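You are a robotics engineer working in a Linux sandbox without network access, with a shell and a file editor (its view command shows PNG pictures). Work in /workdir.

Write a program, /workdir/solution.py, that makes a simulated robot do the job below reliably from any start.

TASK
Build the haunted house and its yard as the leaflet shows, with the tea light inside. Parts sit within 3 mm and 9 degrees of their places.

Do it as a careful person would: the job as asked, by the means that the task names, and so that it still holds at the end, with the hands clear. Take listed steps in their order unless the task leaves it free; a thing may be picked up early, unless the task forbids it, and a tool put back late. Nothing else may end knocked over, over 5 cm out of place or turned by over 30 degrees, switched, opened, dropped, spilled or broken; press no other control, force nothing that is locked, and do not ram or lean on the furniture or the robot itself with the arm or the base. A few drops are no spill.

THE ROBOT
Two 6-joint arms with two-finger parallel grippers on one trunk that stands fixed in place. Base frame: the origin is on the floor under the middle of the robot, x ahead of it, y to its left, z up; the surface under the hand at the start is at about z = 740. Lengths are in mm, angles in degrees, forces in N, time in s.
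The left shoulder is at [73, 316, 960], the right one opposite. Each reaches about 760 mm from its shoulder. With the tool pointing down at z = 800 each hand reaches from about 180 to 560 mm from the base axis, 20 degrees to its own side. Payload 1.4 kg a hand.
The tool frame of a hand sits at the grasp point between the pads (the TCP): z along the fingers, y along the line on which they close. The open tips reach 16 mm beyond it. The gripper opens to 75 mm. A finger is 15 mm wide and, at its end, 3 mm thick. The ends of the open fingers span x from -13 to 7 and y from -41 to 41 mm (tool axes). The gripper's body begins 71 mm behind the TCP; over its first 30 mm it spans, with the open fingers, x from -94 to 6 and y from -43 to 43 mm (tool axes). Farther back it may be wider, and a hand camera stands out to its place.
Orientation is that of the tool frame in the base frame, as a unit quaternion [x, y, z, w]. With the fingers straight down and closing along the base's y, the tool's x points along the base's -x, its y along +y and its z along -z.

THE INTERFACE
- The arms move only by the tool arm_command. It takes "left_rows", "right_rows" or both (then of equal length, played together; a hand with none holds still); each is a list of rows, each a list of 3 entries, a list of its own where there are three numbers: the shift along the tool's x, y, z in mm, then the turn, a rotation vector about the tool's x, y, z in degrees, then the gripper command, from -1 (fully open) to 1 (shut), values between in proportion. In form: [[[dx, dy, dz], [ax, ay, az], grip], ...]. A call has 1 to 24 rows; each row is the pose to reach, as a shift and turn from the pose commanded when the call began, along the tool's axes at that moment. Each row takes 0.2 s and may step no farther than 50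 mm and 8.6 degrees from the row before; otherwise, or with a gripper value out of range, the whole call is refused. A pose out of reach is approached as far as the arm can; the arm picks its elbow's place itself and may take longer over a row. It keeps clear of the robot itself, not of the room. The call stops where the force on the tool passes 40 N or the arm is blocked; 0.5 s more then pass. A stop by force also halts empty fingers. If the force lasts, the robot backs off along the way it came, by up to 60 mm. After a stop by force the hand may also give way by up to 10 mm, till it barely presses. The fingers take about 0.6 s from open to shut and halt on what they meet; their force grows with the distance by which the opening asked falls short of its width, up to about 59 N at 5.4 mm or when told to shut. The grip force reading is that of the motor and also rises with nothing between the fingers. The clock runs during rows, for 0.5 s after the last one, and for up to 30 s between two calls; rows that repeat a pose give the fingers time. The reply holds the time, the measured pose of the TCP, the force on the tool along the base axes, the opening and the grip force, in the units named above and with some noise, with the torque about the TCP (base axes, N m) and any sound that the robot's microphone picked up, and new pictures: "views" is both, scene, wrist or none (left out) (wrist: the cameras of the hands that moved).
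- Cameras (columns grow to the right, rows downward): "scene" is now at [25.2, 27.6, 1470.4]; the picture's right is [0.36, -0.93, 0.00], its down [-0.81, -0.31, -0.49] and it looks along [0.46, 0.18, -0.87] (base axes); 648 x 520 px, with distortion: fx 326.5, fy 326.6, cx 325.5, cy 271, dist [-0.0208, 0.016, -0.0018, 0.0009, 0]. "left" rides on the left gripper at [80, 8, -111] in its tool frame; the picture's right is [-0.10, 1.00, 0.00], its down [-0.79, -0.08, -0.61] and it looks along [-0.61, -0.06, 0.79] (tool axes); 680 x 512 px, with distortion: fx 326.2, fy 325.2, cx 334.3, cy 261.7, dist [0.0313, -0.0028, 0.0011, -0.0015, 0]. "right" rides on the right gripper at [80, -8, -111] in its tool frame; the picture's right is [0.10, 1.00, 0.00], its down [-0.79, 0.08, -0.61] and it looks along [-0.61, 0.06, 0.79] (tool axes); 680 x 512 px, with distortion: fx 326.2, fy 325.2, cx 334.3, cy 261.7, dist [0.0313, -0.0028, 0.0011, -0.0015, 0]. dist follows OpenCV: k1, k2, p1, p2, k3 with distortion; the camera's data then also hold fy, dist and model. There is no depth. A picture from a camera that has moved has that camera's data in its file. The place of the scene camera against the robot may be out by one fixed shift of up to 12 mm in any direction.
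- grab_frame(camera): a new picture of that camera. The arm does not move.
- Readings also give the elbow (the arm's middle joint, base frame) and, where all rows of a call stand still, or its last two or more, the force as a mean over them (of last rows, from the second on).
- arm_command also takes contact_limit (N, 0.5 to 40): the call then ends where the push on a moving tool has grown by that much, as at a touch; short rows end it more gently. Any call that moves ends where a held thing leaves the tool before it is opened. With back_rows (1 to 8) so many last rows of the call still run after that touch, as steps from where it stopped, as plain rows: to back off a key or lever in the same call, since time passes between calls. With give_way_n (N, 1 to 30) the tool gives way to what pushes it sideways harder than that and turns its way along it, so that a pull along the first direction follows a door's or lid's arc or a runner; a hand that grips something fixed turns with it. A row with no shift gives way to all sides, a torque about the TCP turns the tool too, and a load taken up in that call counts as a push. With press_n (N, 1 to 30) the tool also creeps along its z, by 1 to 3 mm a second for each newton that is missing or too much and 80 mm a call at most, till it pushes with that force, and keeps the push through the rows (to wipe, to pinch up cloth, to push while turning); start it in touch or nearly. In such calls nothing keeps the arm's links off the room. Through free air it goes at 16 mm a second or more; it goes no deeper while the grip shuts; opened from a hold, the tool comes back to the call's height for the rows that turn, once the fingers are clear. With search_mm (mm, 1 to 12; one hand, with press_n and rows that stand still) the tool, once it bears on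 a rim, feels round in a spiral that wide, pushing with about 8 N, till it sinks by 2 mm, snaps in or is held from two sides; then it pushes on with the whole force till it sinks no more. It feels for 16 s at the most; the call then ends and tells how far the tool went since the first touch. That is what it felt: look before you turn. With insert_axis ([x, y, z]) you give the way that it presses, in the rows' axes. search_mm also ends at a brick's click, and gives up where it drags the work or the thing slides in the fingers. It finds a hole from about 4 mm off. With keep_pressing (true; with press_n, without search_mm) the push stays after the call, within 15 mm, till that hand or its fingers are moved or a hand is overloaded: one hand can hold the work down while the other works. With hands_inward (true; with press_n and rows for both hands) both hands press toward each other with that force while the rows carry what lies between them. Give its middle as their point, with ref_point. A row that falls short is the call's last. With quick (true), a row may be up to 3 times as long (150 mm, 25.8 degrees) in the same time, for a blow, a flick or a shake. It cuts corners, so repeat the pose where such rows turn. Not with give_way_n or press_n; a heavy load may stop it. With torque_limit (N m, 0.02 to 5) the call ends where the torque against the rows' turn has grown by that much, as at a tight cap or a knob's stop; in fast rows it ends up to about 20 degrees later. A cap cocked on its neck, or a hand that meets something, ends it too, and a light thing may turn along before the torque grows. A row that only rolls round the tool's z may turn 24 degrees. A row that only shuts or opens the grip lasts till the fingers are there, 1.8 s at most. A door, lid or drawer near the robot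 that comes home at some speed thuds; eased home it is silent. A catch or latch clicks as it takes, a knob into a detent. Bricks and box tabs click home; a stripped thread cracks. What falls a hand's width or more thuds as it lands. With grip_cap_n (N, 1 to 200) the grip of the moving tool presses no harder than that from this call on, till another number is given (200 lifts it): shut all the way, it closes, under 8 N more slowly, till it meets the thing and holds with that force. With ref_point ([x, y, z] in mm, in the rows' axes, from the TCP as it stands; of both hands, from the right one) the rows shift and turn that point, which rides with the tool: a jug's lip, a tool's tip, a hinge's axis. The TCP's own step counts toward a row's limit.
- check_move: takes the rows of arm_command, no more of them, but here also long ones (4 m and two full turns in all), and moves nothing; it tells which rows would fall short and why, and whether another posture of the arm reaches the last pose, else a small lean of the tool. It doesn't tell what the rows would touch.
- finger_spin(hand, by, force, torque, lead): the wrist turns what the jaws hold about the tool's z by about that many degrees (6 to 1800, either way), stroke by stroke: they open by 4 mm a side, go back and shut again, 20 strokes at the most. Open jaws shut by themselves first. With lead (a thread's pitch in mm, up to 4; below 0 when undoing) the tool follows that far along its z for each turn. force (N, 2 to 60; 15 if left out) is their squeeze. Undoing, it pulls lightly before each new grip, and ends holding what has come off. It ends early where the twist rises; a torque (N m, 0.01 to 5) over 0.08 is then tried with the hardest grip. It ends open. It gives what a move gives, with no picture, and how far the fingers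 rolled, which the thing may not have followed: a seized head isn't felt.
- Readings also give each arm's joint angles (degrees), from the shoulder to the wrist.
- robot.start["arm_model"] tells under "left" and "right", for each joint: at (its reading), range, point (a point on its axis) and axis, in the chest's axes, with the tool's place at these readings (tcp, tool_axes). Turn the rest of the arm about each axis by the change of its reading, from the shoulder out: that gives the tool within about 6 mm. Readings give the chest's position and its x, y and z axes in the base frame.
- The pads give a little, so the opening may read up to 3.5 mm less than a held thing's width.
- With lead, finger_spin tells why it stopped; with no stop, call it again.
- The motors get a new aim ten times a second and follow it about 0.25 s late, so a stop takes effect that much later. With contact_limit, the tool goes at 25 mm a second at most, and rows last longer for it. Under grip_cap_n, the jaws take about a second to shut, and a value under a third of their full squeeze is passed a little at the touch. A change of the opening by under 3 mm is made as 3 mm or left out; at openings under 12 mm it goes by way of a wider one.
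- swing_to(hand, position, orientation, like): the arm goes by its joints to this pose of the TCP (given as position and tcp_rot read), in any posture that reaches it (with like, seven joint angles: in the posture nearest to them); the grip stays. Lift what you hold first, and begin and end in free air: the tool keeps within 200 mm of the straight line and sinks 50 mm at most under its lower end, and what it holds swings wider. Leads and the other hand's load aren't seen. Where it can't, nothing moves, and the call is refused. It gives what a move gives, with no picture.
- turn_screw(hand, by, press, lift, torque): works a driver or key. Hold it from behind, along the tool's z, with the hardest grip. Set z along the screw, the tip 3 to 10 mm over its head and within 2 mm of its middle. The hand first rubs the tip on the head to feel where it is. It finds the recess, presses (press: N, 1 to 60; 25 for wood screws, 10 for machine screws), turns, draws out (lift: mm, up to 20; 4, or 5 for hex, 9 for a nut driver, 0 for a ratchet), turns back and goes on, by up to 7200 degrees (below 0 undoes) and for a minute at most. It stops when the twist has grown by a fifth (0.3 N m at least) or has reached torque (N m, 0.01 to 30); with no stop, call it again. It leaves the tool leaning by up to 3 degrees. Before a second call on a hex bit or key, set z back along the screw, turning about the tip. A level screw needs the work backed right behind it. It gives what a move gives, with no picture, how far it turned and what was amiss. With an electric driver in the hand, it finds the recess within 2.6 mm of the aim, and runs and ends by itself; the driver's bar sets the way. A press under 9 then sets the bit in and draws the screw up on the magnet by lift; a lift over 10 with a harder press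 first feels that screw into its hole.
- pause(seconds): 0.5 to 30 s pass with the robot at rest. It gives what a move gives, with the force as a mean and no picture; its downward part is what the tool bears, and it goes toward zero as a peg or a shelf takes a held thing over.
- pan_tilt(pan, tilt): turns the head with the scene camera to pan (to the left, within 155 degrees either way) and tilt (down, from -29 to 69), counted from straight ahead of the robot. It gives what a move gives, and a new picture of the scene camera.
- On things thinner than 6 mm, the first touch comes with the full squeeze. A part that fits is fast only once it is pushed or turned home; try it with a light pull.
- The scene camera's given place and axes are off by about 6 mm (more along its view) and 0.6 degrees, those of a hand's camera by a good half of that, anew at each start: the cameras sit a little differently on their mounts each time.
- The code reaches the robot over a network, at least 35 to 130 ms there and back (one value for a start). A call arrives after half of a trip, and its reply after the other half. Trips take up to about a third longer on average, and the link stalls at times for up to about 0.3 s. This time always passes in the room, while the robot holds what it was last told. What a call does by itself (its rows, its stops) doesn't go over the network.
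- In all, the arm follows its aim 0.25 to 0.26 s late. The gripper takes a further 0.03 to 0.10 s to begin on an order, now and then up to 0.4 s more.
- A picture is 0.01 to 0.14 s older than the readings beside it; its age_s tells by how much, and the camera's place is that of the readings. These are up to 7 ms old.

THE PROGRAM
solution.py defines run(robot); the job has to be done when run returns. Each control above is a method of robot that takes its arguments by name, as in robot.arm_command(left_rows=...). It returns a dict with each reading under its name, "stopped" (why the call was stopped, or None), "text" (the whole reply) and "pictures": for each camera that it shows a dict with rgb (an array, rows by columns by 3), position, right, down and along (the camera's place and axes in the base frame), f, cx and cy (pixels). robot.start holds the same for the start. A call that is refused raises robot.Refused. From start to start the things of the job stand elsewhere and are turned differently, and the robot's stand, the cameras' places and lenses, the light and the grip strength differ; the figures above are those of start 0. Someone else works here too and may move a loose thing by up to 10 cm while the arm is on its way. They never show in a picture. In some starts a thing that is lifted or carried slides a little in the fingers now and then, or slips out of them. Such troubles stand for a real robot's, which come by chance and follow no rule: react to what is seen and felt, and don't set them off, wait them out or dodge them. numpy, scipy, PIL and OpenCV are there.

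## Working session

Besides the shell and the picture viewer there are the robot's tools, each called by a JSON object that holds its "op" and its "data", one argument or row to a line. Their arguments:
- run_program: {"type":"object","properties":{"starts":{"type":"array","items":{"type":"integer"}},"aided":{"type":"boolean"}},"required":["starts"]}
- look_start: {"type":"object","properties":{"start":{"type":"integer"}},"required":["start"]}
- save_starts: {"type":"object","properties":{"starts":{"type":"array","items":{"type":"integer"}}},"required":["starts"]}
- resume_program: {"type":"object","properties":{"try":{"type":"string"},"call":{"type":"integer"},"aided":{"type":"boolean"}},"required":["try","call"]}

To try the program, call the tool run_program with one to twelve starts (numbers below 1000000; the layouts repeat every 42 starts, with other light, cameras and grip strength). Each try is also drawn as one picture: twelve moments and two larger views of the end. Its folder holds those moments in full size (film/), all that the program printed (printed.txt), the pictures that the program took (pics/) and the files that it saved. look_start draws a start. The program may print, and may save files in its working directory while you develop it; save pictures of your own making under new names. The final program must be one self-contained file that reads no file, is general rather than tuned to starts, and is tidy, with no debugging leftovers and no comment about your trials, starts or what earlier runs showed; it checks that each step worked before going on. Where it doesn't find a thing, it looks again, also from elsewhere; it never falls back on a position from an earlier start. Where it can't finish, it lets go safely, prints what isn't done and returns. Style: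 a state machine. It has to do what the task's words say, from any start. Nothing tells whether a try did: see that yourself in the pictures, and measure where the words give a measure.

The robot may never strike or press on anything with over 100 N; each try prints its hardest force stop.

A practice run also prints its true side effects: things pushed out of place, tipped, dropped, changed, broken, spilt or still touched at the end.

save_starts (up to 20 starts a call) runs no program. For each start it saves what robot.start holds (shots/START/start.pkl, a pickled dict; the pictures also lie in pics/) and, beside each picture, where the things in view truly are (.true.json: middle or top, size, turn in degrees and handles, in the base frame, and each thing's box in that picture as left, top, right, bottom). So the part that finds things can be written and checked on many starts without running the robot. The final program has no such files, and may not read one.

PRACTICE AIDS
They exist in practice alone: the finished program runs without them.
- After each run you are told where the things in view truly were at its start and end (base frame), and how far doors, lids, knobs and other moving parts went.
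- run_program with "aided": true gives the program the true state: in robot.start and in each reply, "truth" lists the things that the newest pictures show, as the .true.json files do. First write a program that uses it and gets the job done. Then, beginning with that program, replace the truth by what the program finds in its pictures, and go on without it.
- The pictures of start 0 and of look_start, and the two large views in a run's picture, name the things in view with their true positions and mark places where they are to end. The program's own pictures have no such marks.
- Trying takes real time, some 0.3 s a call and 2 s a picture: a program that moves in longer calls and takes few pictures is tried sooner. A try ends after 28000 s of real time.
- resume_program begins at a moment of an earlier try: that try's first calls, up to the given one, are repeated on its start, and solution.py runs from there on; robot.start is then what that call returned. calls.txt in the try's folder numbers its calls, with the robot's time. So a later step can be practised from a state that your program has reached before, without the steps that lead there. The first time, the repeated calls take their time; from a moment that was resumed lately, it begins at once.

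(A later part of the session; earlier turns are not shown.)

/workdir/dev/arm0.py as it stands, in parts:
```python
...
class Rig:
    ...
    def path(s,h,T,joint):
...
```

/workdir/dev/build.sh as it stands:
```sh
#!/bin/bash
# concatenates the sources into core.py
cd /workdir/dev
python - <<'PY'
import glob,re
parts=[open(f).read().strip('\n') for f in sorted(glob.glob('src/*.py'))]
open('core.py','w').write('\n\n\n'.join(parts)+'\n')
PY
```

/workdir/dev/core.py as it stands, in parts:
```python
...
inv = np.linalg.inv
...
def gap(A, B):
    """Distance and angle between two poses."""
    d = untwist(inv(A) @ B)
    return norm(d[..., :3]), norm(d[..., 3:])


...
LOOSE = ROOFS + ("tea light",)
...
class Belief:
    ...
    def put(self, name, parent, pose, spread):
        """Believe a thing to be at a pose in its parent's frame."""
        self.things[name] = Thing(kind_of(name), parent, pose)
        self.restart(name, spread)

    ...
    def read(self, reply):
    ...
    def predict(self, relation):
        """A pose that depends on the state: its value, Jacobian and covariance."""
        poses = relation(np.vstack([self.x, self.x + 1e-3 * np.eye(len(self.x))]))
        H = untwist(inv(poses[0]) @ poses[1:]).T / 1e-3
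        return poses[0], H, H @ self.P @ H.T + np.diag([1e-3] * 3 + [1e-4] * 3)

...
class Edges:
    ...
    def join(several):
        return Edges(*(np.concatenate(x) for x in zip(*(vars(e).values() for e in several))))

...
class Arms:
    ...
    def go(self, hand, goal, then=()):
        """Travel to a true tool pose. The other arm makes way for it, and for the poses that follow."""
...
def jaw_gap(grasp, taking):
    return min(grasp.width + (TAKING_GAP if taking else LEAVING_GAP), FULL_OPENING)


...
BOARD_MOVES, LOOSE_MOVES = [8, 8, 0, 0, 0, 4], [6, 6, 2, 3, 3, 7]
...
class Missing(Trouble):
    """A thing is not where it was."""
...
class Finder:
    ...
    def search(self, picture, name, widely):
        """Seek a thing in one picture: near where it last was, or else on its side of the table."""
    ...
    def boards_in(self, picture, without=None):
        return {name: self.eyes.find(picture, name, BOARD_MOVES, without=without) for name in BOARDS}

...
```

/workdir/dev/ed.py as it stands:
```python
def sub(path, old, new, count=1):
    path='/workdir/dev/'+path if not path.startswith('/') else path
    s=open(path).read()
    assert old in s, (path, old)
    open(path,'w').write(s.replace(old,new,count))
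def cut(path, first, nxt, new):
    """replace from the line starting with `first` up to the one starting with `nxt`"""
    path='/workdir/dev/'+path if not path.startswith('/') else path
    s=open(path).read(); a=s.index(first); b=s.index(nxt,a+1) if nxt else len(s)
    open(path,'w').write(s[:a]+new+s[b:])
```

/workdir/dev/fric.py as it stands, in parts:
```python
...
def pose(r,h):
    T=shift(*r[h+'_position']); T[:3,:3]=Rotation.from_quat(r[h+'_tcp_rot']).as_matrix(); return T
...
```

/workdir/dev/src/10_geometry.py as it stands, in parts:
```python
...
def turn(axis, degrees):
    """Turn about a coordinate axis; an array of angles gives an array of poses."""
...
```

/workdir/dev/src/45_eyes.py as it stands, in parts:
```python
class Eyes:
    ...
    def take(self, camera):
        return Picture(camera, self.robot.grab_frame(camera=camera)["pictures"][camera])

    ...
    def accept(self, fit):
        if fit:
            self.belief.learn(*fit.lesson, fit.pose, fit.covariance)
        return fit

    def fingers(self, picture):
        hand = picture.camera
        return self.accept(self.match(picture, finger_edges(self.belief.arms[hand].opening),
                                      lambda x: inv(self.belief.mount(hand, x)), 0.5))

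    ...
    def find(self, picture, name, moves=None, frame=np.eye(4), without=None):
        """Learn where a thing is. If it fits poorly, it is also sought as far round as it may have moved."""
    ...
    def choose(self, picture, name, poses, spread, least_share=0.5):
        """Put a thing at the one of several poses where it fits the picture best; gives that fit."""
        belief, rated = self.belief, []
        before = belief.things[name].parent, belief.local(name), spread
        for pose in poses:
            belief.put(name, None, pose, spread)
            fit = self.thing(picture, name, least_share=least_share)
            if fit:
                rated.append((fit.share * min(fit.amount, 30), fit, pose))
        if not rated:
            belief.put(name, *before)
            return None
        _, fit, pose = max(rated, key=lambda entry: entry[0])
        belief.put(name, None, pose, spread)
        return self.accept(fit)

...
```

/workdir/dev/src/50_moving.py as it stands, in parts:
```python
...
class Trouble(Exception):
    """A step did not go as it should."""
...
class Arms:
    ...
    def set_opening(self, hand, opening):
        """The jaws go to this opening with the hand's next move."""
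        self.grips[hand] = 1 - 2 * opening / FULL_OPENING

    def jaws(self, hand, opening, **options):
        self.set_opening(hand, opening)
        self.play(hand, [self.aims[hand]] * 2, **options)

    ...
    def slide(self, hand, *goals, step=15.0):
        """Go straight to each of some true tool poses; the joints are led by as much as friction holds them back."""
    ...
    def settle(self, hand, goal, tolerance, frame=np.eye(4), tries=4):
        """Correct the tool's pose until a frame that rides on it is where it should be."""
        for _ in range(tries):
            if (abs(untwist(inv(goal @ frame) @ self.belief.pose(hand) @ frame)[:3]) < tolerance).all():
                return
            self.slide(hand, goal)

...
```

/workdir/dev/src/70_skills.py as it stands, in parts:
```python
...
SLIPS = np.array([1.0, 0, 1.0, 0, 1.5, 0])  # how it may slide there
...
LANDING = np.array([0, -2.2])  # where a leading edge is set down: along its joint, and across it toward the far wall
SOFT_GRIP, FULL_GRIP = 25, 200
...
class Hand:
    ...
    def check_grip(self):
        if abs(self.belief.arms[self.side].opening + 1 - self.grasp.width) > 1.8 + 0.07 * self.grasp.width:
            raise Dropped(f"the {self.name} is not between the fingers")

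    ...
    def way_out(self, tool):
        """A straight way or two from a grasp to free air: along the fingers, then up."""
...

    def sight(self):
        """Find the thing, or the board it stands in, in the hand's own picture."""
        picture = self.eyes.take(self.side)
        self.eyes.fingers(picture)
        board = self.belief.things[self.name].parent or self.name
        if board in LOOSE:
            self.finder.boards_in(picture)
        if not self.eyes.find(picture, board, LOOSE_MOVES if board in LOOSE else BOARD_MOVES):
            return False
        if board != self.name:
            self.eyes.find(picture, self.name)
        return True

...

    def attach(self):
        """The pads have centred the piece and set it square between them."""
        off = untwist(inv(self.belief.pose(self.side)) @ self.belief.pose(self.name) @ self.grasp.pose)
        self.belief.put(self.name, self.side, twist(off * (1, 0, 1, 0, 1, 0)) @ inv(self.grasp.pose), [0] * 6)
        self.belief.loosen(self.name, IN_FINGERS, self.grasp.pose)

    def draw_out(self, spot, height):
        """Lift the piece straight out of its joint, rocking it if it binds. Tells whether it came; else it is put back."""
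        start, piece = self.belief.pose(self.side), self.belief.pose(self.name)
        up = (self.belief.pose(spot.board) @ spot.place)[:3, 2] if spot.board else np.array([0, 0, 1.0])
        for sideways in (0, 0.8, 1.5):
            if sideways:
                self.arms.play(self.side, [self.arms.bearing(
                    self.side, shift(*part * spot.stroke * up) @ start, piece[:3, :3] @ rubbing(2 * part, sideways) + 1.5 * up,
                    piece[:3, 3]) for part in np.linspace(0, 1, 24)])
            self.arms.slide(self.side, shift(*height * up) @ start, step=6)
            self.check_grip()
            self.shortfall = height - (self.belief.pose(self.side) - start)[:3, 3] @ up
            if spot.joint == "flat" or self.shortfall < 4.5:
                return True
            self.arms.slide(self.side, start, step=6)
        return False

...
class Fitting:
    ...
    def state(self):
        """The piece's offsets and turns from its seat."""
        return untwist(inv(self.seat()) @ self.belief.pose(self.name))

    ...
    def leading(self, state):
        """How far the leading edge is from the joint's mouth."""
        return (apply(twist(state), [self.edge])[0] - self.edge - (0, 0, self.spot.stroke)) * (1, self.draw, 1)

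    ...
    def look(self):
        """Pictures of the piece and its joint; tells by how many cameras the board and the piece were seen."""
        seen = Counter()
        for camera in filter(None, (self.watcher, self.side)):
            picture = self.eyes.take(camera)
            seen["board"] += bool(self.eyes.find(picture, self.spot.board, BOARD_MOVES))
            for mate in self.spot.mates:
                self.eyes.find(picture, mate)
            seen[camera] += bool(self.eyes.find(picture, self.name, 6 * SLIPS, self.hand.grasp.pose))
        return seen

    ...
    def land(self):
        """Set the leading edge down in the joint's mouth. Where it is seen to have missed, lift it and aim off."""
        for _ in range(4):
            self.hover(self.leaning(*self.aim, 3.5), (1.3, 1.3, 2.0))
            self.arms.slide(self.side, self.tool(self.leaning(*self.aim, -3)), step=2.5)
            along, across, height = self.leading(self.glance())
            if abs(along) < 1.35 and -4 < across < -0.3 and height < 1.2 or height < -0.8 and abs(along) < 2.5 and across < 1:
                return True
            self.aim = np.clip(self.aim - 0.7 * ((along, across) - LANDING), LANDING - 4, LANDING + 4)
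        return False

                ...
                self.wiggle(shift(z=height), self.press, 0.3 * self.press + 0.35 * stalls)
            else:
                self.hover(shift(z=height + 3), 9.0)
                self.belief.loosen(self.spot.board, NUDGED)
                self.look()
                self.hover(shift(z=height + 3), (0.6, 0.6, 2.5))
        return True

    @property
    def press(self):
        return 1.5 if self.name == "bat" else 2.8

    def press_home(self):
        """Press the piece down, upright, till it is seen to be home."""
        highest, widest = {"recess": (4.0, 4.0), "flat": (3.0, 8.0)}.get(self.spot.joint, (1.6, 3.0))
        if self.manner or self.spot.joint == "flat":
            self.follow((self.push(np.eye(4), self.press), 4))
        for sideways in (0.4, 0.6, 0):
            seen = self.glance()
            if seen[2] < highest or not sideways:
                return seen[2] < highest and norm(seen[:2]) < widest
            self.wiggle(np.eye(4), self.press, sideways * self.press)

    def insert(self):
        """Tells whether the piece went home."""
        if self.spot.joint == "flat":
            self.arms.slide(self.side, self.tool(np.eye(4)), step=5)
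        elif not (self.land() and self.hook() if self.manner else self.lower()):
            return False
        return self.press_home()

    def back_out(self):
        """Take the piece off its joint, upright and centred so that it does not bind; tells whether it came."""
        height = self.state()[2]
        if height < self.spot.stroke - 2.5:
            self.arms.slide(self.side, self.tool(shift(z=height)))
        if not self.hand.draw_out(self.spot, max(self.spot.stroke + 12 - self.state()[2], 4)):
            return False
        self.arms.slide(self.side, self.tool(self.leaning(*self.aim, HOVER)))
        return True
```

```bash
cd /workdir/dev; cat src/80_job.py harness.py
```

```text
# --------------------------------------------------------------------------
# The job, as a state machine
# --------------------------------------------------------------------------

MOST_TROUBLES, MOST_FITTINGS = 6, 4  # for one piece


class State(Enum):
    SURVEY = auto()
    CALIBRATE = auto()
    ARRANGE = auto()
    PLAN = auto()
    PICK = auto()
    CARRY = auto()
    FIT = auto()
    CHECK = auto()
    RECOVER = auto()
    INSPECT = auto()
    FINISH = auto()
    END = auto()


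class Job:
    def __init__(self, robot):
        rng = np.random.default_rng(1)
        self.robot, self.belief = robot, Belief()
        self.arms, self.eyes = Arms(robot, self.belief, rng), Eyes(robot, self.belief, rng)
        self.finder = Finder(robot, self.belief, self.arms, self.eyes)
        self.spots = STOCK | {name: LYING for name in LOOSE}
        self.planner = Planner(self.belief, self.spots)
        self.todo, self.undone = list(LEAFLET), []
        self.missing, self.unexamined, self.uncalibrated = list(SEARCHES), set(LOOSE), list(SIDE)
        self.arranged, self.inspections = False, 0
        self.troubles, self.tried = Counter(), {name: [] for name in LEAFLET}
        self.slide = self.hop = self.hand = self.fitting = self.trouble = None

    def run(self):
        state = State.SURVEY
        while state is not State.END:
            state = self.step(state)

    def step(self, state):
        try:
            return getattr(self, state.name.lower())()
        except (Trouble, self.robot.Refused) as trouble:
            print(f"{state.name.lower()}: {trouble}")
            self.trouble = trouble
            self.troubles[self.current()] += 1
            if self.troubles[self.current()] > MOST_TROUBLES + 4:
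                return State.END if state is State.FINISH else State.FINISH
            return State.RECOVER

    def current(self):
        return self.todo[0] if self.todo else None

    def holding(self):
        return self.hand is not None and self.hand.holds()

    def give_up(self, name):
        """Leave a piece out, and with it those that rest on it."""
        if name in self.todo:
            self.todo.remove(name)
            self.undone.append(name)
        for other in (other for other, spot in LEAFLET.items() if name in spot.mates):
            self.give_up(other)

    def survey(self):
        self.unexamined |= set(self.missing) & set(LOOSE)
        self.missing = self.finder.survey(self.missing)
        if set(self.missing) & set(BOARDS):
            print("not found:", ", ".join(self.missing))
            return State.FINISH
        for name in self.missing:
            self.unexamined.discard(name)
            self.give_up(name)
        self.missing = []
        return State.CARRY if self.holding() else State.CALIBRATE

    def calibrate(self):
        while self.uncalibrated:
            self.finder.calibrate(self.uncalibrated[0])
            self.uncalibrated.pop(0)
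        for name in sorted(self.unexamined):
            self.finder.examine(name)
            self.unexamined.discard(name)
        return State.PLAN if self.arranged else State.ARRANGE

    def arrange(self):
        """Draw the base, or a rack, nearer where the arms could not do the rest well."""
        self.slide = self.slide or self.planner.arrangement(self.todo, self.finder.front)
        if self.slide is None:
            self.arranged = True
            return State.PLAN
        for name in self.planner.swept(self.slide):
            self.hop = self.planner.next_hop(name, self.tried[name], aside=True)
            return State.PICK
        slide, self.slide = self.slide, None
        start = slide.handle.start
        self.hand = Hand(self.finder, start.hand, start.name, start.grasps[slide.handle.index])
        self.hand.take_hold(0)
        self.planner.slid[slide.board] += 1
        self.hand.drag(slide.board, slide.goal)
        if not self.hand.sight():
            raise Missing(slide.board)
        self.unexamined |= {name for name in LOOSE if slide.board == "right rack"}
        return State.CALIBRATE

    def plan(self):
        if self.troubles[self.current()] >= MOST_TROUBLES:
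            self.give_up(self.current())
        if not self.todo:
            return State.INSPECT
        name = self.planner.in_the_way(self.current())
        self.hop = self.planner.next_hop(name or self.current(), self.tried[name or self.current()], aside=bool(name))
        return State.PICK

    def pick(self):
        start, index = self.hop.start, self.hop.index
        self.hand = Hand(self.finder, start.hand, start.name, start.grasps[index])
        self.tried[start.name].append((start.hand, index))
        self.hand.take_hold(start.manner(index))
        place = self.belief.things[start.name].nominal
        self.hand.attach()
        if not self.hand.draw_out(start.spot, start.spot.stroke + HOVER):
            self.hand.leave(start.spot, place)
            raise Trouble(f"the {start.name} binds")
        return State.CARRY

    def carry(self):
        end = self.planner.end_for(self.hop)
        self.fitting = Fitting(self.hand, end.spot, end.pose, end.manner(self.hop.index))
        self.fitting.arrive()
        return State.FIT

    def fit(self):
        fitting = self.fitting
        for _ in range(MOST_FITTINGS):
            fitting.measure()
            if fitting.insert() or not fitting.back_out():
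                self.spots[fitting.name] = fitting.spot
                self.hand.leave(fitting.spot, fitting.pose)
                return State.CHECK
        raise Trouble(f"the {fitting.name} does not go in")

    def check(self):
        name, fitting = self.hand.name, self.fitting
        if not self.finder.confirm(name, [camera for camera in (fitting.watcher, fitting.side) if camera]):
            self.belief.loosen(name, LOOSE_IN_PLACE)
            raise Trouble(f"the {name} does not sit in its place")
        if fitting.spot is LEAFLET[name]:
            self.todo.remove(name)
        return State.PLAN if self.arranged else State.ARRANGE

    def recover(self):
        if self.holding():
            try:
                self.hand.check_grip()
            except Dropped:
                self.belief.put(self.hand.name, None, NOWHERE, [0] * 6)
                self.give_up(self.hand.name)
        if self.hand is not None and not self.holding() and self.arms.grips[self.hand.side] == 1:
            self.hand.let_go()
            self.hand.withdraw()
        if isinstance(self.trouble, NoWay):
            self.arranged, self.slide = False, None
        if isinstance(self.trouble, Missing):
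            self.missing = [name for name in SEARCHES if name == self.trouble.name or name in self.missing]
        if self.missing:
            return State.SURVEY
        if self.holding():
            return State.CARRY if self.troubles[self.current()] < MOST_TROUBLES else State.FINISH
        return State.CALIBRATE

    def inspect(self):
        return State.FINISH

    def finish(self):
        if self.holding():
            self.hand.let_go()
        for hand in SIDE:
            self.arms.park(hand)
        if self.undone + self.todo:
            print("Not done:", ", ".join(self.undone + self.todo))
        else:
            print("The haunted house and its yard are built.")
        return State.END


def run(robot):
    Job(robot).run()
"""development only: counts calls, logs fits and steps, saves checkpoints"""
import os; os.environ['OMP_NUM_THREADS']='1'; os.environ['OPENBLAS_NUM_THREADS']='1'
from load import *
import traceback, functools, resource
cv2.setNumThreads(1)
LOG=[None]; NOW=[0.0,0]
def log(*a):
    if LOG[0] is None: LOG[0]=open('log.txt','a',buffering=1)
    print(f'{NOW[0]:6.1f} #{NOW[1]}',*a,file=LOG[0])
core.print=lambda *a:(log('PRINT',*a),print(f'{NOW[0]:.0f}',*a))
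def r1(v): return '['+' '.join(f'{x:.1f}' for x in v)+']'
class Counted:
    def __init__(s,robot,n=0): s._r=robot; s.n=n; s.start=robot.start; s.Refused=robot.Refused; s.last=robot.start; s.log=[]; s.seen={}; s.note(robot.start)
    def note(s,r):
        for x in r.get('truth') or []:
            key=(x['name'],*x['centre'],x.get('yaw'),x.get('tilt'))
            if key not in s.seen and NOW[0]>=0: s.seen[key]=1; log('      TRUTH',x['name'],x['centre'],'yaw',x.get('yaw'),'tilt',x.get('tilt'))
    def __getattr__(s,k):
        f=getattr(s._r,k)
        def g(*a,**kw):
            r=f(*a,**kw); s.n+=1; s.last=r; NOW[:]=r.get('t',NOW[0]),s.n; s.note(r)
            s.log.append((s.n,k,kw,{a:b for a,b in r.items() if a not in('pictures','text')}))
            for key in r:
                if 'sound' in key and r[key]: log('      SOUND',r[key])
            return r
        return g
def save(obj,name):
    class P(pickle.Pickler):
        def persistent_id(s,o): return 'robot' if isinstance(o,Counted) else None
    P(open(name,'wb')).dump(obj)
def restore(name,robot):
    class U(pickle.Unpickler):
        def persistent_load(s,p): return robot
    return U(open(name,'rb')).load()
def wrap(cls,name):
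    def deco(g):
        f=getattr(cls,name); setattr(cls,name,lambda self,*a,**k:g(f,self,*a,**k))
    return deco
@wrap(Eyes,'take')
def _(f,self,camera):
    p=f(self,camera); p.n=self.robot.n; p.state=(self.belief.x.copy(),); return p
@wrap(Eyes,'thing')
def _(f,self,picture,name,*a,**k):
    self.label=name
    try: return f(self,picture,name,*a,**k)
    finally: self.label='fingers'
@wrap(Eyes,'match')
def _(f,self,picture,edges,relation,*a,**k):
    T0=relation(self.belief.x); fit=f(self,picture,edges,relation,*a,**k); label=getattr(self,'label','fingers')
    if fit is not None:
        fit.info=(picture,edges,label,untwist(inv(T0)@fit.pose))
        log(f'        ({picture.camera[0]} {label}: sh {fit.share:.2f} am {fit.amount:.0f} su {fit.surprise:.0f} d {r1(fit.info[3])})')
    return fit
@wrap(Eyes,'accept')
def _(f,self,fit):
    if fit is not None:
        picture,edges,label,d=fit.info; n=getattr(picture,'n',NOW[1])
        log(f'      {picture.camera[0]} {label}: {"ok" if fit else "NO"} sh {fit.share:.2f} am {fit.amount:.0f} su {fit.surprise:.0f} d {r1(d)}')
        picture.marks=getattr(picture,'marks',[])+[(picture.project(apply(fit.pose,edges.points)).astype(np.float32),bool(fit),label)]
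        pickle.dump((picture.camera,picture.marks),open(f'fit_{n:04d}.pkl','wb'))
    return f(self,fit)
@wrap(Arms,'play')
def _(f,self,hand,aims,**k):
    try: return f(self,hand,aims,**k)
    finally:
        a=self.belief.arms[hand]; F=JOB[0].fitting; who=sys._getframe(2).f_code.co_name+'<'+sys._getframe(3).f_code.co_name
        extra=''
        if STATE[0] is State.FIT and F.side==hand and F.hand.holds():
            extra='state '+r1(F.state())
            if F.manner: extra+=' edge '+r1(F.leading(F.state()))
        log(f'    {hand[0]} {who} rows {len(aims)} lag {r1(self.aims[hand][:3,3]-a.reading[:3,3])} w {a.opening:.1f} F {r1(a.force)} {extra}')
@wrap(Fitting,'glance')
def _(f,self):
    s=f(self); who=sys._getframe(2).f_code.co_name
    log(f'  GLANCE {who} {self.name} aim {r1(self.aim)} read {r1(self.leading(self.state()))} seen {r1(self.leading(s))} state {r1(s)}'); return s
@wrap(Fitting,'insert')
def _(f,self):
    t=NOW[0]; r=f(self); log(f'  INSERT {self.name} {self.side} {self.spot.joint} manner {self.manner} {"OK" if r else "FAIL"} {NOW[0]-t:.0f}s'); return r
@wrap(Hand,'draw_out')
def _(f,self,*a):
    r=f(self,*a); log(f'    drawn {self.name} {r} shortfall {self.shortfall:.1f}'); return r
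@wrap(Finder,'offset')
def _(f,self,picture,name):
    o=f(self,picture,name); log('    offset',name,None if o is None else r1(o)); return o
JOB=[None]; STATE=[None]
def drive(robot,prepare=None,limit=1e9,resume=None):
    R=Counted(robot); state=State.SURVEY
    if resume: J,state,R.n=restore(resume,R); J.belief.read(robot.start)
    else: J=Job(R)
    JOB[0]=J
    if prepare: state=prepare(J) or state
    try:
        while state is not State.END:
            if state in (State.PLAN,State.ARRANGE,State.CARRY,State.INSPECT): save((J,state,R.n),f'ck_{R.n:04d}.pkl')
            if NOW[0]>limit and state in (State.PLAN,State.RECOVER,State.ARRANGE): state=State.FINISH
            STATE[0]=state; log(state.name,J.current(),f'cpu {time.process_time():.0f}'); new=J.step(state)
            if state in (State.PLAN,State.ARRANGE) and new is State.PICK:
                h=J.hop; log('  hop',h.start.name,h.start.hand,f'grasp {h.index} cost {h.cost:.1f}','to place' if h.end.spot is LEAFLET[h.start.name] else f'to stop {h.end.spot.board} {r1(h.end.spot.place[:2,3])}')
            if state in (State.SURVEY,State.CALIBRATE,State.ARRANGE):
                for n in SEARCHES: T=J.belief.pose(n); log('  at',n,r1(T[:3,3]),f'yaw {heading(T):.1f} tilt {tilt_of(T):.1f}')
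            state=new
    except Exception:
        log(traceback.format_exc()); print(traceback.format_exc()[-600:])
    pickle.dump(R.log,open('calls.pkl','wb'))
    log('end rss',resource.getrusage(resource.RUSAGE_SELF).ru_maxrss//1024,'cpu',time.process_time())
```

```bash
cd /workdir/dev; cat ed.py; cat plan.py why.py smoke.py; sed -n 1,200p fake.py
```

```text
def sub(path, old, new, count=1):
    path='/workdir/dev/'+path if not path.startswith('/') else path
    s=open(path).read()
    assert old in s, (path, old)
    open(path,'w').write(s.replace(old,new,count))
def cut(path, first, nxt, new):
    """replace from the line starting with `first` up to the one starting with `nxt`"""
    path='/workdir/dev/'+path if not path.startswith('/') else path
    s=open(path).read(); a=s.index(first); b=s.index(nxt,a+1) if nxt else len(s)
    open(path,'w').write(s[:a]+new+s[b:])
"""planning only: pieces are teleported"""
from fake import *
def plan(k,seed=0,show=False):
    R=Fake(k,seed); J=R.job=Job(R); B=J.belief; W=R.W; B.x[:len(W.x)-W.x.size]=B.x[:0]
    for key in B.blocks:
        if isinstance(key,tuple): B.x[B.blocks[key]]=W.x[W.blocks[key]]
    for n in SEARCHES: B.put(n,None,W.pose(n),[1]*6)
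    for h in SIDE: B.arms[h].joints=PARKED; B.arms[h].reading=forward(h,PARKED)
    J.finder.fence_in(); P=J.planner; t0=time.process_time(); notes=[]; b0=B.pose('base'); todo=list(J.todo)
    def do(h):
        B.put(h.start.name,h.end.spot.board,h.end.pose,[1]*6); J.spots[h.start.name]=h.end.spot
    def short(n): return ''.join(w[0] for w in n.split()[:-1])+n.split()[-1][:5]
    def arrange(todo):
        for _ in range(8):
            sl=P.arrangement(todo,J.finder.front)
            if sl is None: break
            board,goal,hop=sl.board,sl.goal,sl.handle
            for _ in range(3):
                for n in P.swept(sl): do(P.next_hop(n,[],aside=True)); notes.append('aside:'+short(n))
            d=goal[:2,3]-B.pose(board)[:2,3]; notes.append(f'{short(board)}({d[0]:.0f},{d[1]:.0f},{heading(inv(B.pose(board))@goal):.0f};{short(hop.start.name)}{hop.cost:.0f})')
            for n in Room(B).lying_on(board): B.put(n,None,goal@inv(B.pose(board))@B.pose(n),[1]*6)
            B.put(board,None,goal,[1]*6); P.slid[board]+=1
    try: arrange(todo)
    except Trouble as e: notes.append('FAIL '+str(e))
    t1=time.process_time()
    for j,name in enumerate(todo):
        again=False
        for i in range(5):
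            try:
                o=P.in_the_way(name); h=P.next_hop(o or name,[],aside=bool(o)); do(h)
            except Trouble as e:
                if again: notes.append('FAIL:'+short(name)); break
                again=True; notes.append('|')
                try: arrange(todo[j:])
                except Trouble as e: notes.append('FAIL '+str(e))
                continue
            if h.end.spot is LEAFLET[name]:
                if 4<h.start.grasps[h.index].width and name not in LOOSE: notes.append('E:'+short(name))
                if h.cost>6: notes.append(f'{short(name)}={h.cost:.0f}')
                break
            notes.append(('aside:'+short(o)) if o else f'stop:{short(name)}{h.cost:.0f}')
        else: notes.append('FAIL:loop')
    print(f'{k:2d} base {b0[0,3]:.0f},{b0[1,3]:.0f},{heading(b0):.0f} front {J.finder.front:.0f} cpu {t1-t0:.0f}+{time.process_time()-t1:.0f}',*notes,flush=True)
    return J
if __name__=='__main__':
    for a in sys.argv[1:]: plan(int(a))
"""why.py K name... : why a piece has no way"""
from plan import *
import core
def explain(J,name):
    W=Ways(Room(J.belief),J.spots,name)
    for tag,sts in (('src',W.source),('goal',W.goal)):
        for s in sts:
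            tools=s.tools; sl=slack(s.room.belief.postures(s.hand,tools)).min(2).max(1); tr=box_distance(apply(tools,OUTLIERS),ROBOT_BOXES[0]).min((2,3)).max(1)
            ok=np.flatnonzero(np.isfinite(s.reach.min(1)))
            for i in ok: s.measure(i)
            good=np.flatnonzero(np.isfinite(s.costs()))
            p=(s.board@s.pose)[:3,3]
            print(f'   {name} {tag} {s.hand[0]} at {p[0]:.0f},{p[1]:.0f},{heading(s.board@s.pose):.0f} bestslack {sl.max():.0f} n(slack) {(sl>2).sum()} reach {len(ok)} good {good.tolist()[:14]}')
    st=list(W.stops()); print('   stops',len(st))
_nh=Planner.next_hop
def nh(self,name,tried,aside=False):
    try: return _nh(self,name,tried,aside)
    except Trouble:
        class J: belief=self.belief; spots=self.spots
        explain(J,name); raise
Planner.next_hop=nh
if 'noslide' in sys.argv: Planner.arrangement=lambda *a:None
for a in sys.argv[1:]:
    if a.isdigit(): plan(int(a))
"""smoke.py K : runs /workdir/solution.py on the offline stand-in"""
import sys,os,shutil
k=int(sys.argv[1]); d=f'/tmp/smoke/start{k}'; shutil.rmtree(d,ignore_errors=True); os.makedirs(d)
sys.path[:0]=['/workdir/dev','/workdir']
import fake
os.chdir(d)
import solution, harness
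R=fake.Fake(k)
class Proxy:
    def __getattr__(s,a): return harness.STATE[0] if a=='state' else getattr(harness.JOB[0],a)
R.job=Proxy()
solution.run(R)
print('t',round(R.t),'calls',R.calls,R.hits,R.events[:5])
"""offline stand-in for the robot: kinematics only, eyes answer from the truth"""
import os; os.environ['OMP_NUM_THREADS']='1'; os.environ['OPENBLAS_NUM_THREADS']='1'
from load import *
cv2.setNumThreads(1)
class Refused(Exception): pass
class Fake:
    Refused=Refused
    def __init__(s,k,seed=0):
        s.start=pickle.load(open(f'/workdir/shots/{k}/start.pkl','rb')); s.rng=np.random.default_rng(k+100*seed)
        W=s.W=Belief(); W.read(s.start); W.x=np.sqrt(np.diag(W.P))*np.clip(s.rng.normal(size=len(W.x)),-2,2)
        for h in SIDE: W.x[W.blocks[h,'wobble']]=0
        F,rel=pickle.load(open(f'/workdir/dev/lay/{k}.pkl','rb'))
        if k in (23,40): rel=pickle.load(open('/workdir/dev/lay/0.pkl','rb'))[1]
        for n in BOARDS: W.put(n,None,F[n],[0]*6)
        for n,sp in STOCK.items(): W.put(n,sp.board,sp.place,[0]*6)
        for n in LOOSE:
            T=F['right rack']@rel[n]; W.put(n,None,flat(*T[:2,3],752,heading(T)),[0]*6)
        s.cmd={h:W.arms[h].reading for h in SIDE}; s.t=0; s.calls=0; s.pics=0; s.held={h:None for h in SIDE}; s.job=None; s.hits={}; s.events=[]
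    def reply(s):
        r={'stopped':None,'t':s.t}
        for h,a in s.W.arms.items():
            r|={h+'_position':a.reading[:3,3],h+'_tcp_rot':Rotation.from_matrix(a.reading[:3,:3]).as_quat(),h+'_joint angles':np.insert(a.joints,2,0),h+'_grip_width':a.opening,h+'_contact_force':[0,0,0]}
        return r
    def place(s,h,T):
        q=backward(h,T)
        if slack(q)<-1.5: return False
        s.W.arms[h].reading,s.W.arms[h].joints=T,q; return True
    def arm_command(s,left_rows=None,right_rows=None,**o):
        h,rows=('left',left_rows) if left_rows else ('right',right_rows); W=s.W; c0=s.cmd[h]; a=W.arms[h]; last=c0; extra={}
        assert 1<=len(rows)<=24
        state=s.job.state.name; tools=[]
        for d,w,g in rows:
            T=c0@twist([*d,*w]); dd,aa=gap(last,T); assert dd<=50 and aa<=8.6 and -1<=g<=1,(dd,aa,g); last=T; s.cmd[h]=T
            qc=backward(h,T); q=np.clip(a.joints,qc-STICTION,qc+STICTION)
            if slack(qc)<-1.5 or not s.place(h,forward(h,q)): extra={'reach':'short'}; s.cmd[h]=a.reading; break
            n=s.held[h]; f=s.job.fitting
            if n and state=='FIT':
                seat=W.pose(f.spot.board)@f.pose; e=untwist(inv(seat)@W.pose(n))
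                if e[2]<f.spot.stroke-.5:
                    e[2]=max(e[2],f.spot.stroke-1.5 if abs(e[3])>6 else 0); e[:2]=0
                    s.place(h,forward(h,W.posture(h,seat@twist(e)@inv(W.local(n))))) or s.events.append('clamp')
            want=(1-g)*37.5
            if g==1 and not n and a.opening>1:
                H=s.job.hand; e=untwist(inv(W.pose(h))@W.pose(H.name)@H.grasp.pose)
                if H.name=='tea light': e[3:]=0
                if norm(e[:3])<9 and norm(e[3:])<9:
                    n=s.held[h]=H.name; a.opening=H.grasp.width-.8
                    if state=='ARRANGE' and n!='base': n=s.held[h]=W.things[n].parent
                    W.attach(n,h,[0]*6)
                else: s.events.append(f'missed {H.name} {e}')
            if n and g<1:
                s.held[h]=None; T=W.pose(n)
                if n in BOARDS: W.put(n,None,flat(*T[:2,3],752,heading(T)),[0]*6)
                elif f is not None and state=='FIT':
                    if n=='tea light': W.put(n,f.spot.board,f.pose,[0]*6)
                    else:
                        e=gap(W.pose(f.spot.board)@f.pose,T)
                        if e[0]>4 or e[1]>5: s.events.append(f'released off {n} {e}')
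                        W.put(n,f.spot.board,f.pose,[0]*6)
                else: s.events.append(f'let go {n}'); W.attach(n,None,[0]*6)
            if not s.held[h]: a.opening=want
            tools.append(W.pose(h))
        if tools and s.held[h] not in BOARDS:
            R=Room(W); tools=np.array(tools); fine=s.job.arms.fine
            if fine and s.held[h]: R.loads[h]=[]
            if s.held[h] and state=='ARRANGE': R.loads[h]=[]
            skip=[s.held[h]] if s.held[h] else []
            c=R.clearance(h,tools,skip=skip).min()
            if c<(-0.5 if fine else 1.5):
                pts=apply(tools,R.skin(h,a.opening)).reshape(-1,3); d={n:R.distances(pts,[m for m in R.poses if m!=n]).min() for n in R.poses if n not in skip+R.loads[h]}
                d['arm']=R.from_other_arm(h,tools).min(); who=min(d,key=d.get)
                k=f'{state} {s.job.current()} {h[0]} {"fine" if fine else "travel"} {who if d[who]<c+1 else "?"}'; s.hits[k]=round(min(float(c),s.hits.get(k,9)),1)
        s.t+=0.2*len(rows)+0.6; s.calls+=1
        return s.reply()|extra
    def grab_frame(s,camera): s.t+=.15; s.calls+=1; s.pics+=1; return {'pictures':{camera:s.start['pictures'][camera]}}
    def pan_tilt(s,pan,tilt): s.t+=1.5; return s.grab_frame('scene')
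_thing=Eyes.thing; _travel=Arms.travel
def thing(self,picture,name,*a,**k):
    self.flabel=name
    try: return _thing(self,picture,name,*a,**k)
    finally: self.flabel=None
def true_in_camera(W,picture,name,T):
    best=None
    if name is None: return inv(W.mount(picture.camera))
    cands=[inv(W.camera(picture))@W.pose(n) for n in (ROOFS if name in ROOFS else [name])]
    best=min(cands,key=lambda C:gap(C,T)[0])
    if name=='tea light':
        best=best@turn(2,heading(inv(best)@T))
    return best
def match(self,picture,edges,relation,least_share,floor=None):
    T,H,prior=self.belief.predict(relation); R=getattr(self.robot,'_r',self.robot); R.t+=0.15
    if len(edges)<12 or edges.in_picture(picture,T)[2].sum()<8: return None
    d=untwist(inv(T)@true_in_camera(R.W,picture,getattr(self,'flabel',None),T))
    _,nn,w=edges.in_picture(picture,T); J=np.einsum('ni,nia->na',nn,pixel_jacobian(picture,edges,T)); info=(J.T*w*0.7/(0.35+w.sum()/300))@J
    if floor is not None: info=info@inv(np.eye(6)+np.diag(np.square(floor))@info)
    cov=inv(info+inv(prior)); est=cov@info@d; su=est@inv(prior)@est; px=np.sqrt(((J@(d-est))**2).mean())
    ok=su<60 and px<1.5
    return Fit(T@twist(est),cov,0.9 if ok else 0.3,w.sum(),su,ok,(relation,H,prior))
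def likely(self,picture,name,area,level,yaws,count,apart):
    R=getattr(self.robot,'_r',self.robot); W=R.W; R.t+=1
    P=[self.belief.camera(picture)@inv(W.camera(picture))@W.pose(n) for n in (ROOFS if name in ROOFS else [name])]
    return [flat(*T[:2,3],level,heading(T)) for T in P]
def travel(self,*a,**k):
    self.fine=False
    try: return _travel(self,*a,**k)
    finally: self.fine=True
Eyes.thing,Eyes.match,Eyes.likely_poses,Arms.travel=thing,match,likely,travel
def simulate(k,seed=0,verbose=False):
    R=Fake(k,seed); J=R.job=Job(R); state=State.SURVEY; t0=time.process_time(); notes=[]; cpu=Counter()
    while state is not State.END:
        J.state=state; t=time.process_time(); new=J.step(state); cpu[state.name]+=time.process_time()-t
        if state is State.PICK and new is State.CARRY and J.hop.end.spot is not LEAFLET[J.hop.end.name]: notes.append('stop:'+J.hop.end.name)
        if state is State.PICK and new is State.CARRY and J.hop.cost>9: notes.append(f'{J.hop.end.name}:{J.hop.cost:.0f}')
        if verbose and state.name in ('PLAN','ARRANGE','SURVEY','FINISH'): print(f'{R.t:6.0f} {time.process_time()-t0:5.0f} {state.name} {J.current()}',(J.hop.start.hand,round(float(J.hop.cost),1),int(J.hop.index)) if state is State.PLAN and J.hop else '',flush=True)
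        state=new
    F=pickle.load(open(f'lay/{k}.pkl','rb'))[0]
    moved={n:untwist(inv(F[n])@R.W.pose(n))[[0,1,5]].round().astype(int).tolist() for n in BOARDS if gap(F[n],R.W.pose(n))[0]>3}
    print(f'== {k}: t {R.t:.0f} cpu {time.process_time()-t0:.0f} calls {R.calls} pics {R.pics} moved {moved} {notes} hits {R.hits} {dict(Counter(R.events))}',{a:round(b) for a,b in cpu.items() if b>3} if verbose else '',flush=True)
    return R,J
if __name__=='__main__':
    for a in sys.argv[1:]:
        if a!='-v': simulate(int(a),verbose='-v' in sys.argv)
```

```bash
cd /workdir/dev; cat > sec.py <<'E'
import glob,re,sys
rows=[]
for f in sorted(glob.glob('/workdir/runs/'+sys.argv[1]+'/log.txt')):
    L=open(f).read().split('\n'); 
    for i,l in enumerate(L):
        if 'slide<take_hold' in l:
            out=[]
            for m in L[i+1:i+25]:
                if ' rows ' in m: break
                g=re.search(r'^\s*\S+ #\d+\s+[lr] (.*): (ok|NO) sh (\S+) am (\S+)',m)
                if g and g[1]!='fingers': out.append(f'{g[1]} {g[2]} {g[3]} {g[4]}')
            print(f.split('/')[-2],'; '.join(out))
E
python3 sec.py '02[01]_*' | cut -c1-170
```

```text
020_start0 left rack ok 0.74 763; right wall ok 0.95 327
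020_start12 right rack ok 0.84 437; left fence ok 0.86 149
020_start13 right rack ok 0.87 528; right gravestone ok 0.91 63
020_start15 left rack ok 0.77 1015; left wall ok 0.64 191
020_start17 left rack ok 0.80 815; right wall ok 0.93 307
020_start34 left rack ok 0.81 1180; left wall ok 0.80 269
020_start39 left rack ok 0.74 753; right wall ok 0.86 249
020_start6 left rack ok 0.75 767; right wall ok 0.90 261
021_start10 base ok 0.99 144; left rack ok 0.86 329; right rack ok 0.94 319; tea light ok 0.84 72
021_start10 base ok 0.90 323; tea light ok 0.78 62
021_start16 right rack ok 0.86 607; tea light ok 0.84 67
021_start16 base ok 0.94 341; tea light ok 0.81 66
021_start16 left rack ok 0.78 797; left wall ok 0.93 301
021_start16 left rack ok 0.75 741; right wall ok 0.92 324
021_start19 right rack ok 0.76 213; tea light NO 0.47 41
021_start19 left rack ok 0.73 755; left wall ok 0.86 269
021_start19 left rack ok 0.70 687; right wall ok 0.82 231
021_start20 base ok 0.95 23; right rack ok 0.84 369; tea light ok 0.86 75
021_start20 left rack ok 0.83 1334; left wall ok 0.86 288
021_start20 left rack ok 0.80 795; right wall ok 0.95 310
021_start21 right rack ok 0.79 62; tea light ok 0.51 45
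021_start21 left rack ok 0.81 822; left wall ok 0.94 313
021_start22 base ok 0.99 135; right rack ok 0.86 130; tea light NO 0.00 0
021_start22 base ok 0.86 61; right rack ok 0.86 394; tea light ok 0.94 75
021_start22 right rack ok 0.86 391; tea light ok 0.76 61
021_start24 right rack ok 0.80 215; tea light ok 0.93 66
021_start24 left rack ok 0.74 728; left wall ok 0.73 206
021_start24 left rack ok 0.72 625; right wall ok 0.82 246
021_start7 right rack ok 0.92 297; tea light ok 0.99 78
021_start7 left rack ok 0.81 1085; left wall ok 0.80 237
021_start7 left rack ok 0.76 738; right wall ok 0.94 328
021_start8 base ok 0.72 16; right rack ok 0.80 393; tea light ok 0.74 65
021_start8 left rack ok 0.77 1128; left wall ok 0.70 233
021_start8 left rack ok 0.70 689; right wall ok 0.78 257
021_start9 base ok 0.96 147; left rack ok 0.88 337; right rack ok 0.92 459; tea light ok 0.78 54
021_start9 left rack ok 0.74 1075; left wall ok 0.65 217
```

```bash
cd /workdir/dev; cp -r src src_bak_021; cat > /tmp/e1.py <<'E'
import sys; sys.path.insert(0,'/workdir/dev')
from ed import *
sub('src/45_eyes.py','''        belief.put(name, None, pose, spread)
        return self.accept(fit)
''','''        belief.put(name, None, pose, np.multiply(spread, (10, 10, 1, 1, 1, 5)))
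        fit.lesson = (fit.lesson[0], *belief.predict(fit.lesson[0])[1:])
        return self.accept(fit)
''')
cut('src/70_skills.py','    def sight(self):','    def attach(self):','''    @property
    def carrier(self):
        """The board that the thing stands in, or the loose thing itself."""
        return self.belief.things[self.name].parent or self.name

    def sight(self):
        """Find the thing and its board in the hand's own picture; gives the carrier's fit."""
        picture = self.eyes.take(self.side)
        self.eyes.fingers(picture)
        if self.carrier in LOOSE:
            self.finder.boards_in(picture)
        fit = self.eyes.find(picture, self.carrier, LOOSE_MOVES if self.carrier in LOOSE else BOARD_MOVES)
        if fit and self.carrier != self.name:
            self.eyes.find(picture, self.name)
        return fit

    def take_hold(self, lean):
        def grip():
            return self.belief.pose(self.name) @ turn(0, lean) @ self.grasp.pose

        self.arms.set_opening(self.side, jaw_gap(self.grasp, True))
        planned = grip()
        corner, start = self.way_out(planned)
        self.arms.go(self.side, start, [corner, planned])
        if not self.sight():
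            raise Missing(self.carrier)
        if gap(planned, grip())[0] > 12:
            raise Trouble(f"the {self.name} has moved")
        planned, corner = grip(), grip() @ inv(planned) @ corner
        self.arms.slide(self.side, corner, planned)
        fit = self.sight()
        if fit is not None and fit.share < 0.25 or gap(planned, grip())[0] > 9:
            self.arms.slide(self.side, corner, start)
            raise Missing(self.carrier)
        self.arms.settle(self.side, grip(), (2.0, 0.9, 2.0))
        self.arms.jaws(self.side, 0, grip_cap_n=SOFT_GRIP if self.name == "tea light" else FULL_GRIP)
        self.check_grip()

''')
sub('src/70_skills.py','self.shortfall < 4.5','self.shortfall < 5.3')
sub('src/70_skills.py','''self.eyes.find(picture, self.name, 6 * SLIPS, self.hand.grasp.pose))''','''self.eyes.find(picture, self.name, slips, self.hand.grasp.pose))''')
sub('src/70_skills.py','''        seen = Counter()
        for camera in filter''','''        seen, slips = Counter(), None if self.name == "tea light" and camera_is_near else 6 * SLIPS
        for camera in filter''')
sub('src/70_skills.py','''        seen, slips = Counter(), None if self.name == "tea light" and camera_is_near else 6 * SLIPS
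        for camera in filter(None, (self.watcher, self.side)):
            picture = self.eyes.take(camera)
''','''        seen = Counter()
        for camera in filter(None, (self.watcher, self.side)):
            picture = self.eyes.take(camera)
            slips = None if self.name == "tea light" and camera == self.side else 6 * SLIPS
''')
sub('src/70_skills.py','''            self.aim = np.clip(self.aim - 0.7 * ((along, across) - LANDING), LANDING - 4, LANDING + 4)
''','''            lag = self.leading(self.state())[:2] - self.aim
            self.aim = np.clip(self.aim - 0.75 * ((along, across) - LANDING - 0.55 * lag), LANDING - 4, LANDING + 4)
''')
E
python3 /tmp/e1.py; ./build.sh; (time python3 why.py 2 29 5) 2>&1 | cut -c1-220
```

```text
   right roof board src l at 700,-52,-99 bestslack -90 n(slack) 0 reach 0 good []
   right roof board src r at 700,-52,-99 bestslack -34 n(slack) 0 reach 0 good []
   right roof board goal l at 438,134,-90 bestslack 30 n(slack) 6 reach 6 good [0, 2, 18, 20, 22]
   right roof board goal r at 438,134,-90 bestslack 62 n(slack) 11 reach 11 good [7, 9, 11, 13, 15, 18, 20, 22, 24, 26]
   stops 16
   right roof board src l at 700,-52,-99 bestslack -90 n(slack) 0 reach 0 good []
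   right roof board src r at 700,-52,-99 bestslack -34 n(slack) 0 reach 0 good []
   right roof board goal l at 438,134,-90 bestslack 30 n(slack) 6 reach 6 good [0, 2, 18, 20, 22]
   right roof board goal r at 438,134,-90 bestslack 62 n(slack) 11 reach 11 good [7, 9, 11, 13, 15, 18, 20, 22, 24, 26]
   stops 16
 2 base 486,149,-90 front 263 cpu 67+8 lrack(22,-15,6;ftree1) base(-90,-20,0;base2) | FAIL:rrboard stop:pumpk5 stop:ghost6
   right roof board src l at 711,-27,-97 bestslack -90 n(slack) 0 reach 0 good []
   right roof board src r at 711,-27,-97 bestslack -90 n(slack) 0 reach 0 good []
   right roof board goal l at 443,110,-95 bestslack 29 n(slack) 7 reach 7 good [0, 2, 18, 20, 22]
   right roof board goal r at 443,110,-95 bestslack 58 n(slack) 14 reach 14 good [7, 9, 11, 13, 15, 18, 19, 20, 21, 22, 24, 26, 28]
   stops 16
   right roof board src l at 711,-27,-97 bestslack -90 n(slack) 0 reach 0 good []
   right roof board src r at 711,-27,-97 bestslack -90 n(slack) 0 reach 0 good []
   right roof board goal l at 443,110,-95 bestslack 29 n(slack) 7 reach 7 good [0, 2, 18, 20, 22]
   right roof board goal r at 443,110,-95 bestslack 58 n(slack) 14 reach 14 good [7, 9, 11, 13, 15, 18, 19, 20, 21, 22, 24, 26, 28]
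   stops 16
29 base 491,109,-95 front 279 cpu 39+16 base(-90,0,0;base3) | FAIL:rrboard stop:pumpk5 stop:ghost6
   left roof board src l at 423,-71,-99 bestslack 59 n(slack) 8 reach 8 good [18, 20, 22, 24]
   left roof board src r at 423,-71,-99 bestslack 65 n(slack) 12 reach 12 good [11, 13, 15, 17, 18, 20, 22, 24, 26, 28]
   left roof board goal l at 487,70,3 bestslack -26 n(slack) 0 reach 0 good []
   left roof board goal r at 487,70,3 bestslack -90 n(slack) 0 reach 0 good []
   stops 12
   left roof board src l at 423,-71,-99 bestslack 59 n(slack) 8 reach 8 good [18, 20, 22, 24]
   left roof board src r at 423,-71,-99 bestslack 65 n(slack) 12 reach 12 good [11, 13, 15, 17, 18, 20, 22, 24, 26, 28]
   left roof board goal l at 487,70,3 bestslack -26 n(slack) 0 reach 0 good []
   left roof board goal r at 487,70,3 bestslack -90 n(slack) 0 reach 0 good []
   stops 12
 5 base 450,129,-177 front 316 cpu 72+20 lrack(-40,0,-6;ttree1) base(-30,-20,0;base2) | FAIL:lrboard stop:pumpk15 E:pumpk pumpk=7 stop:ghost8 stop:lfence9

real	3m44.471s
user	3m44.252s
sys	0m0.128s
```

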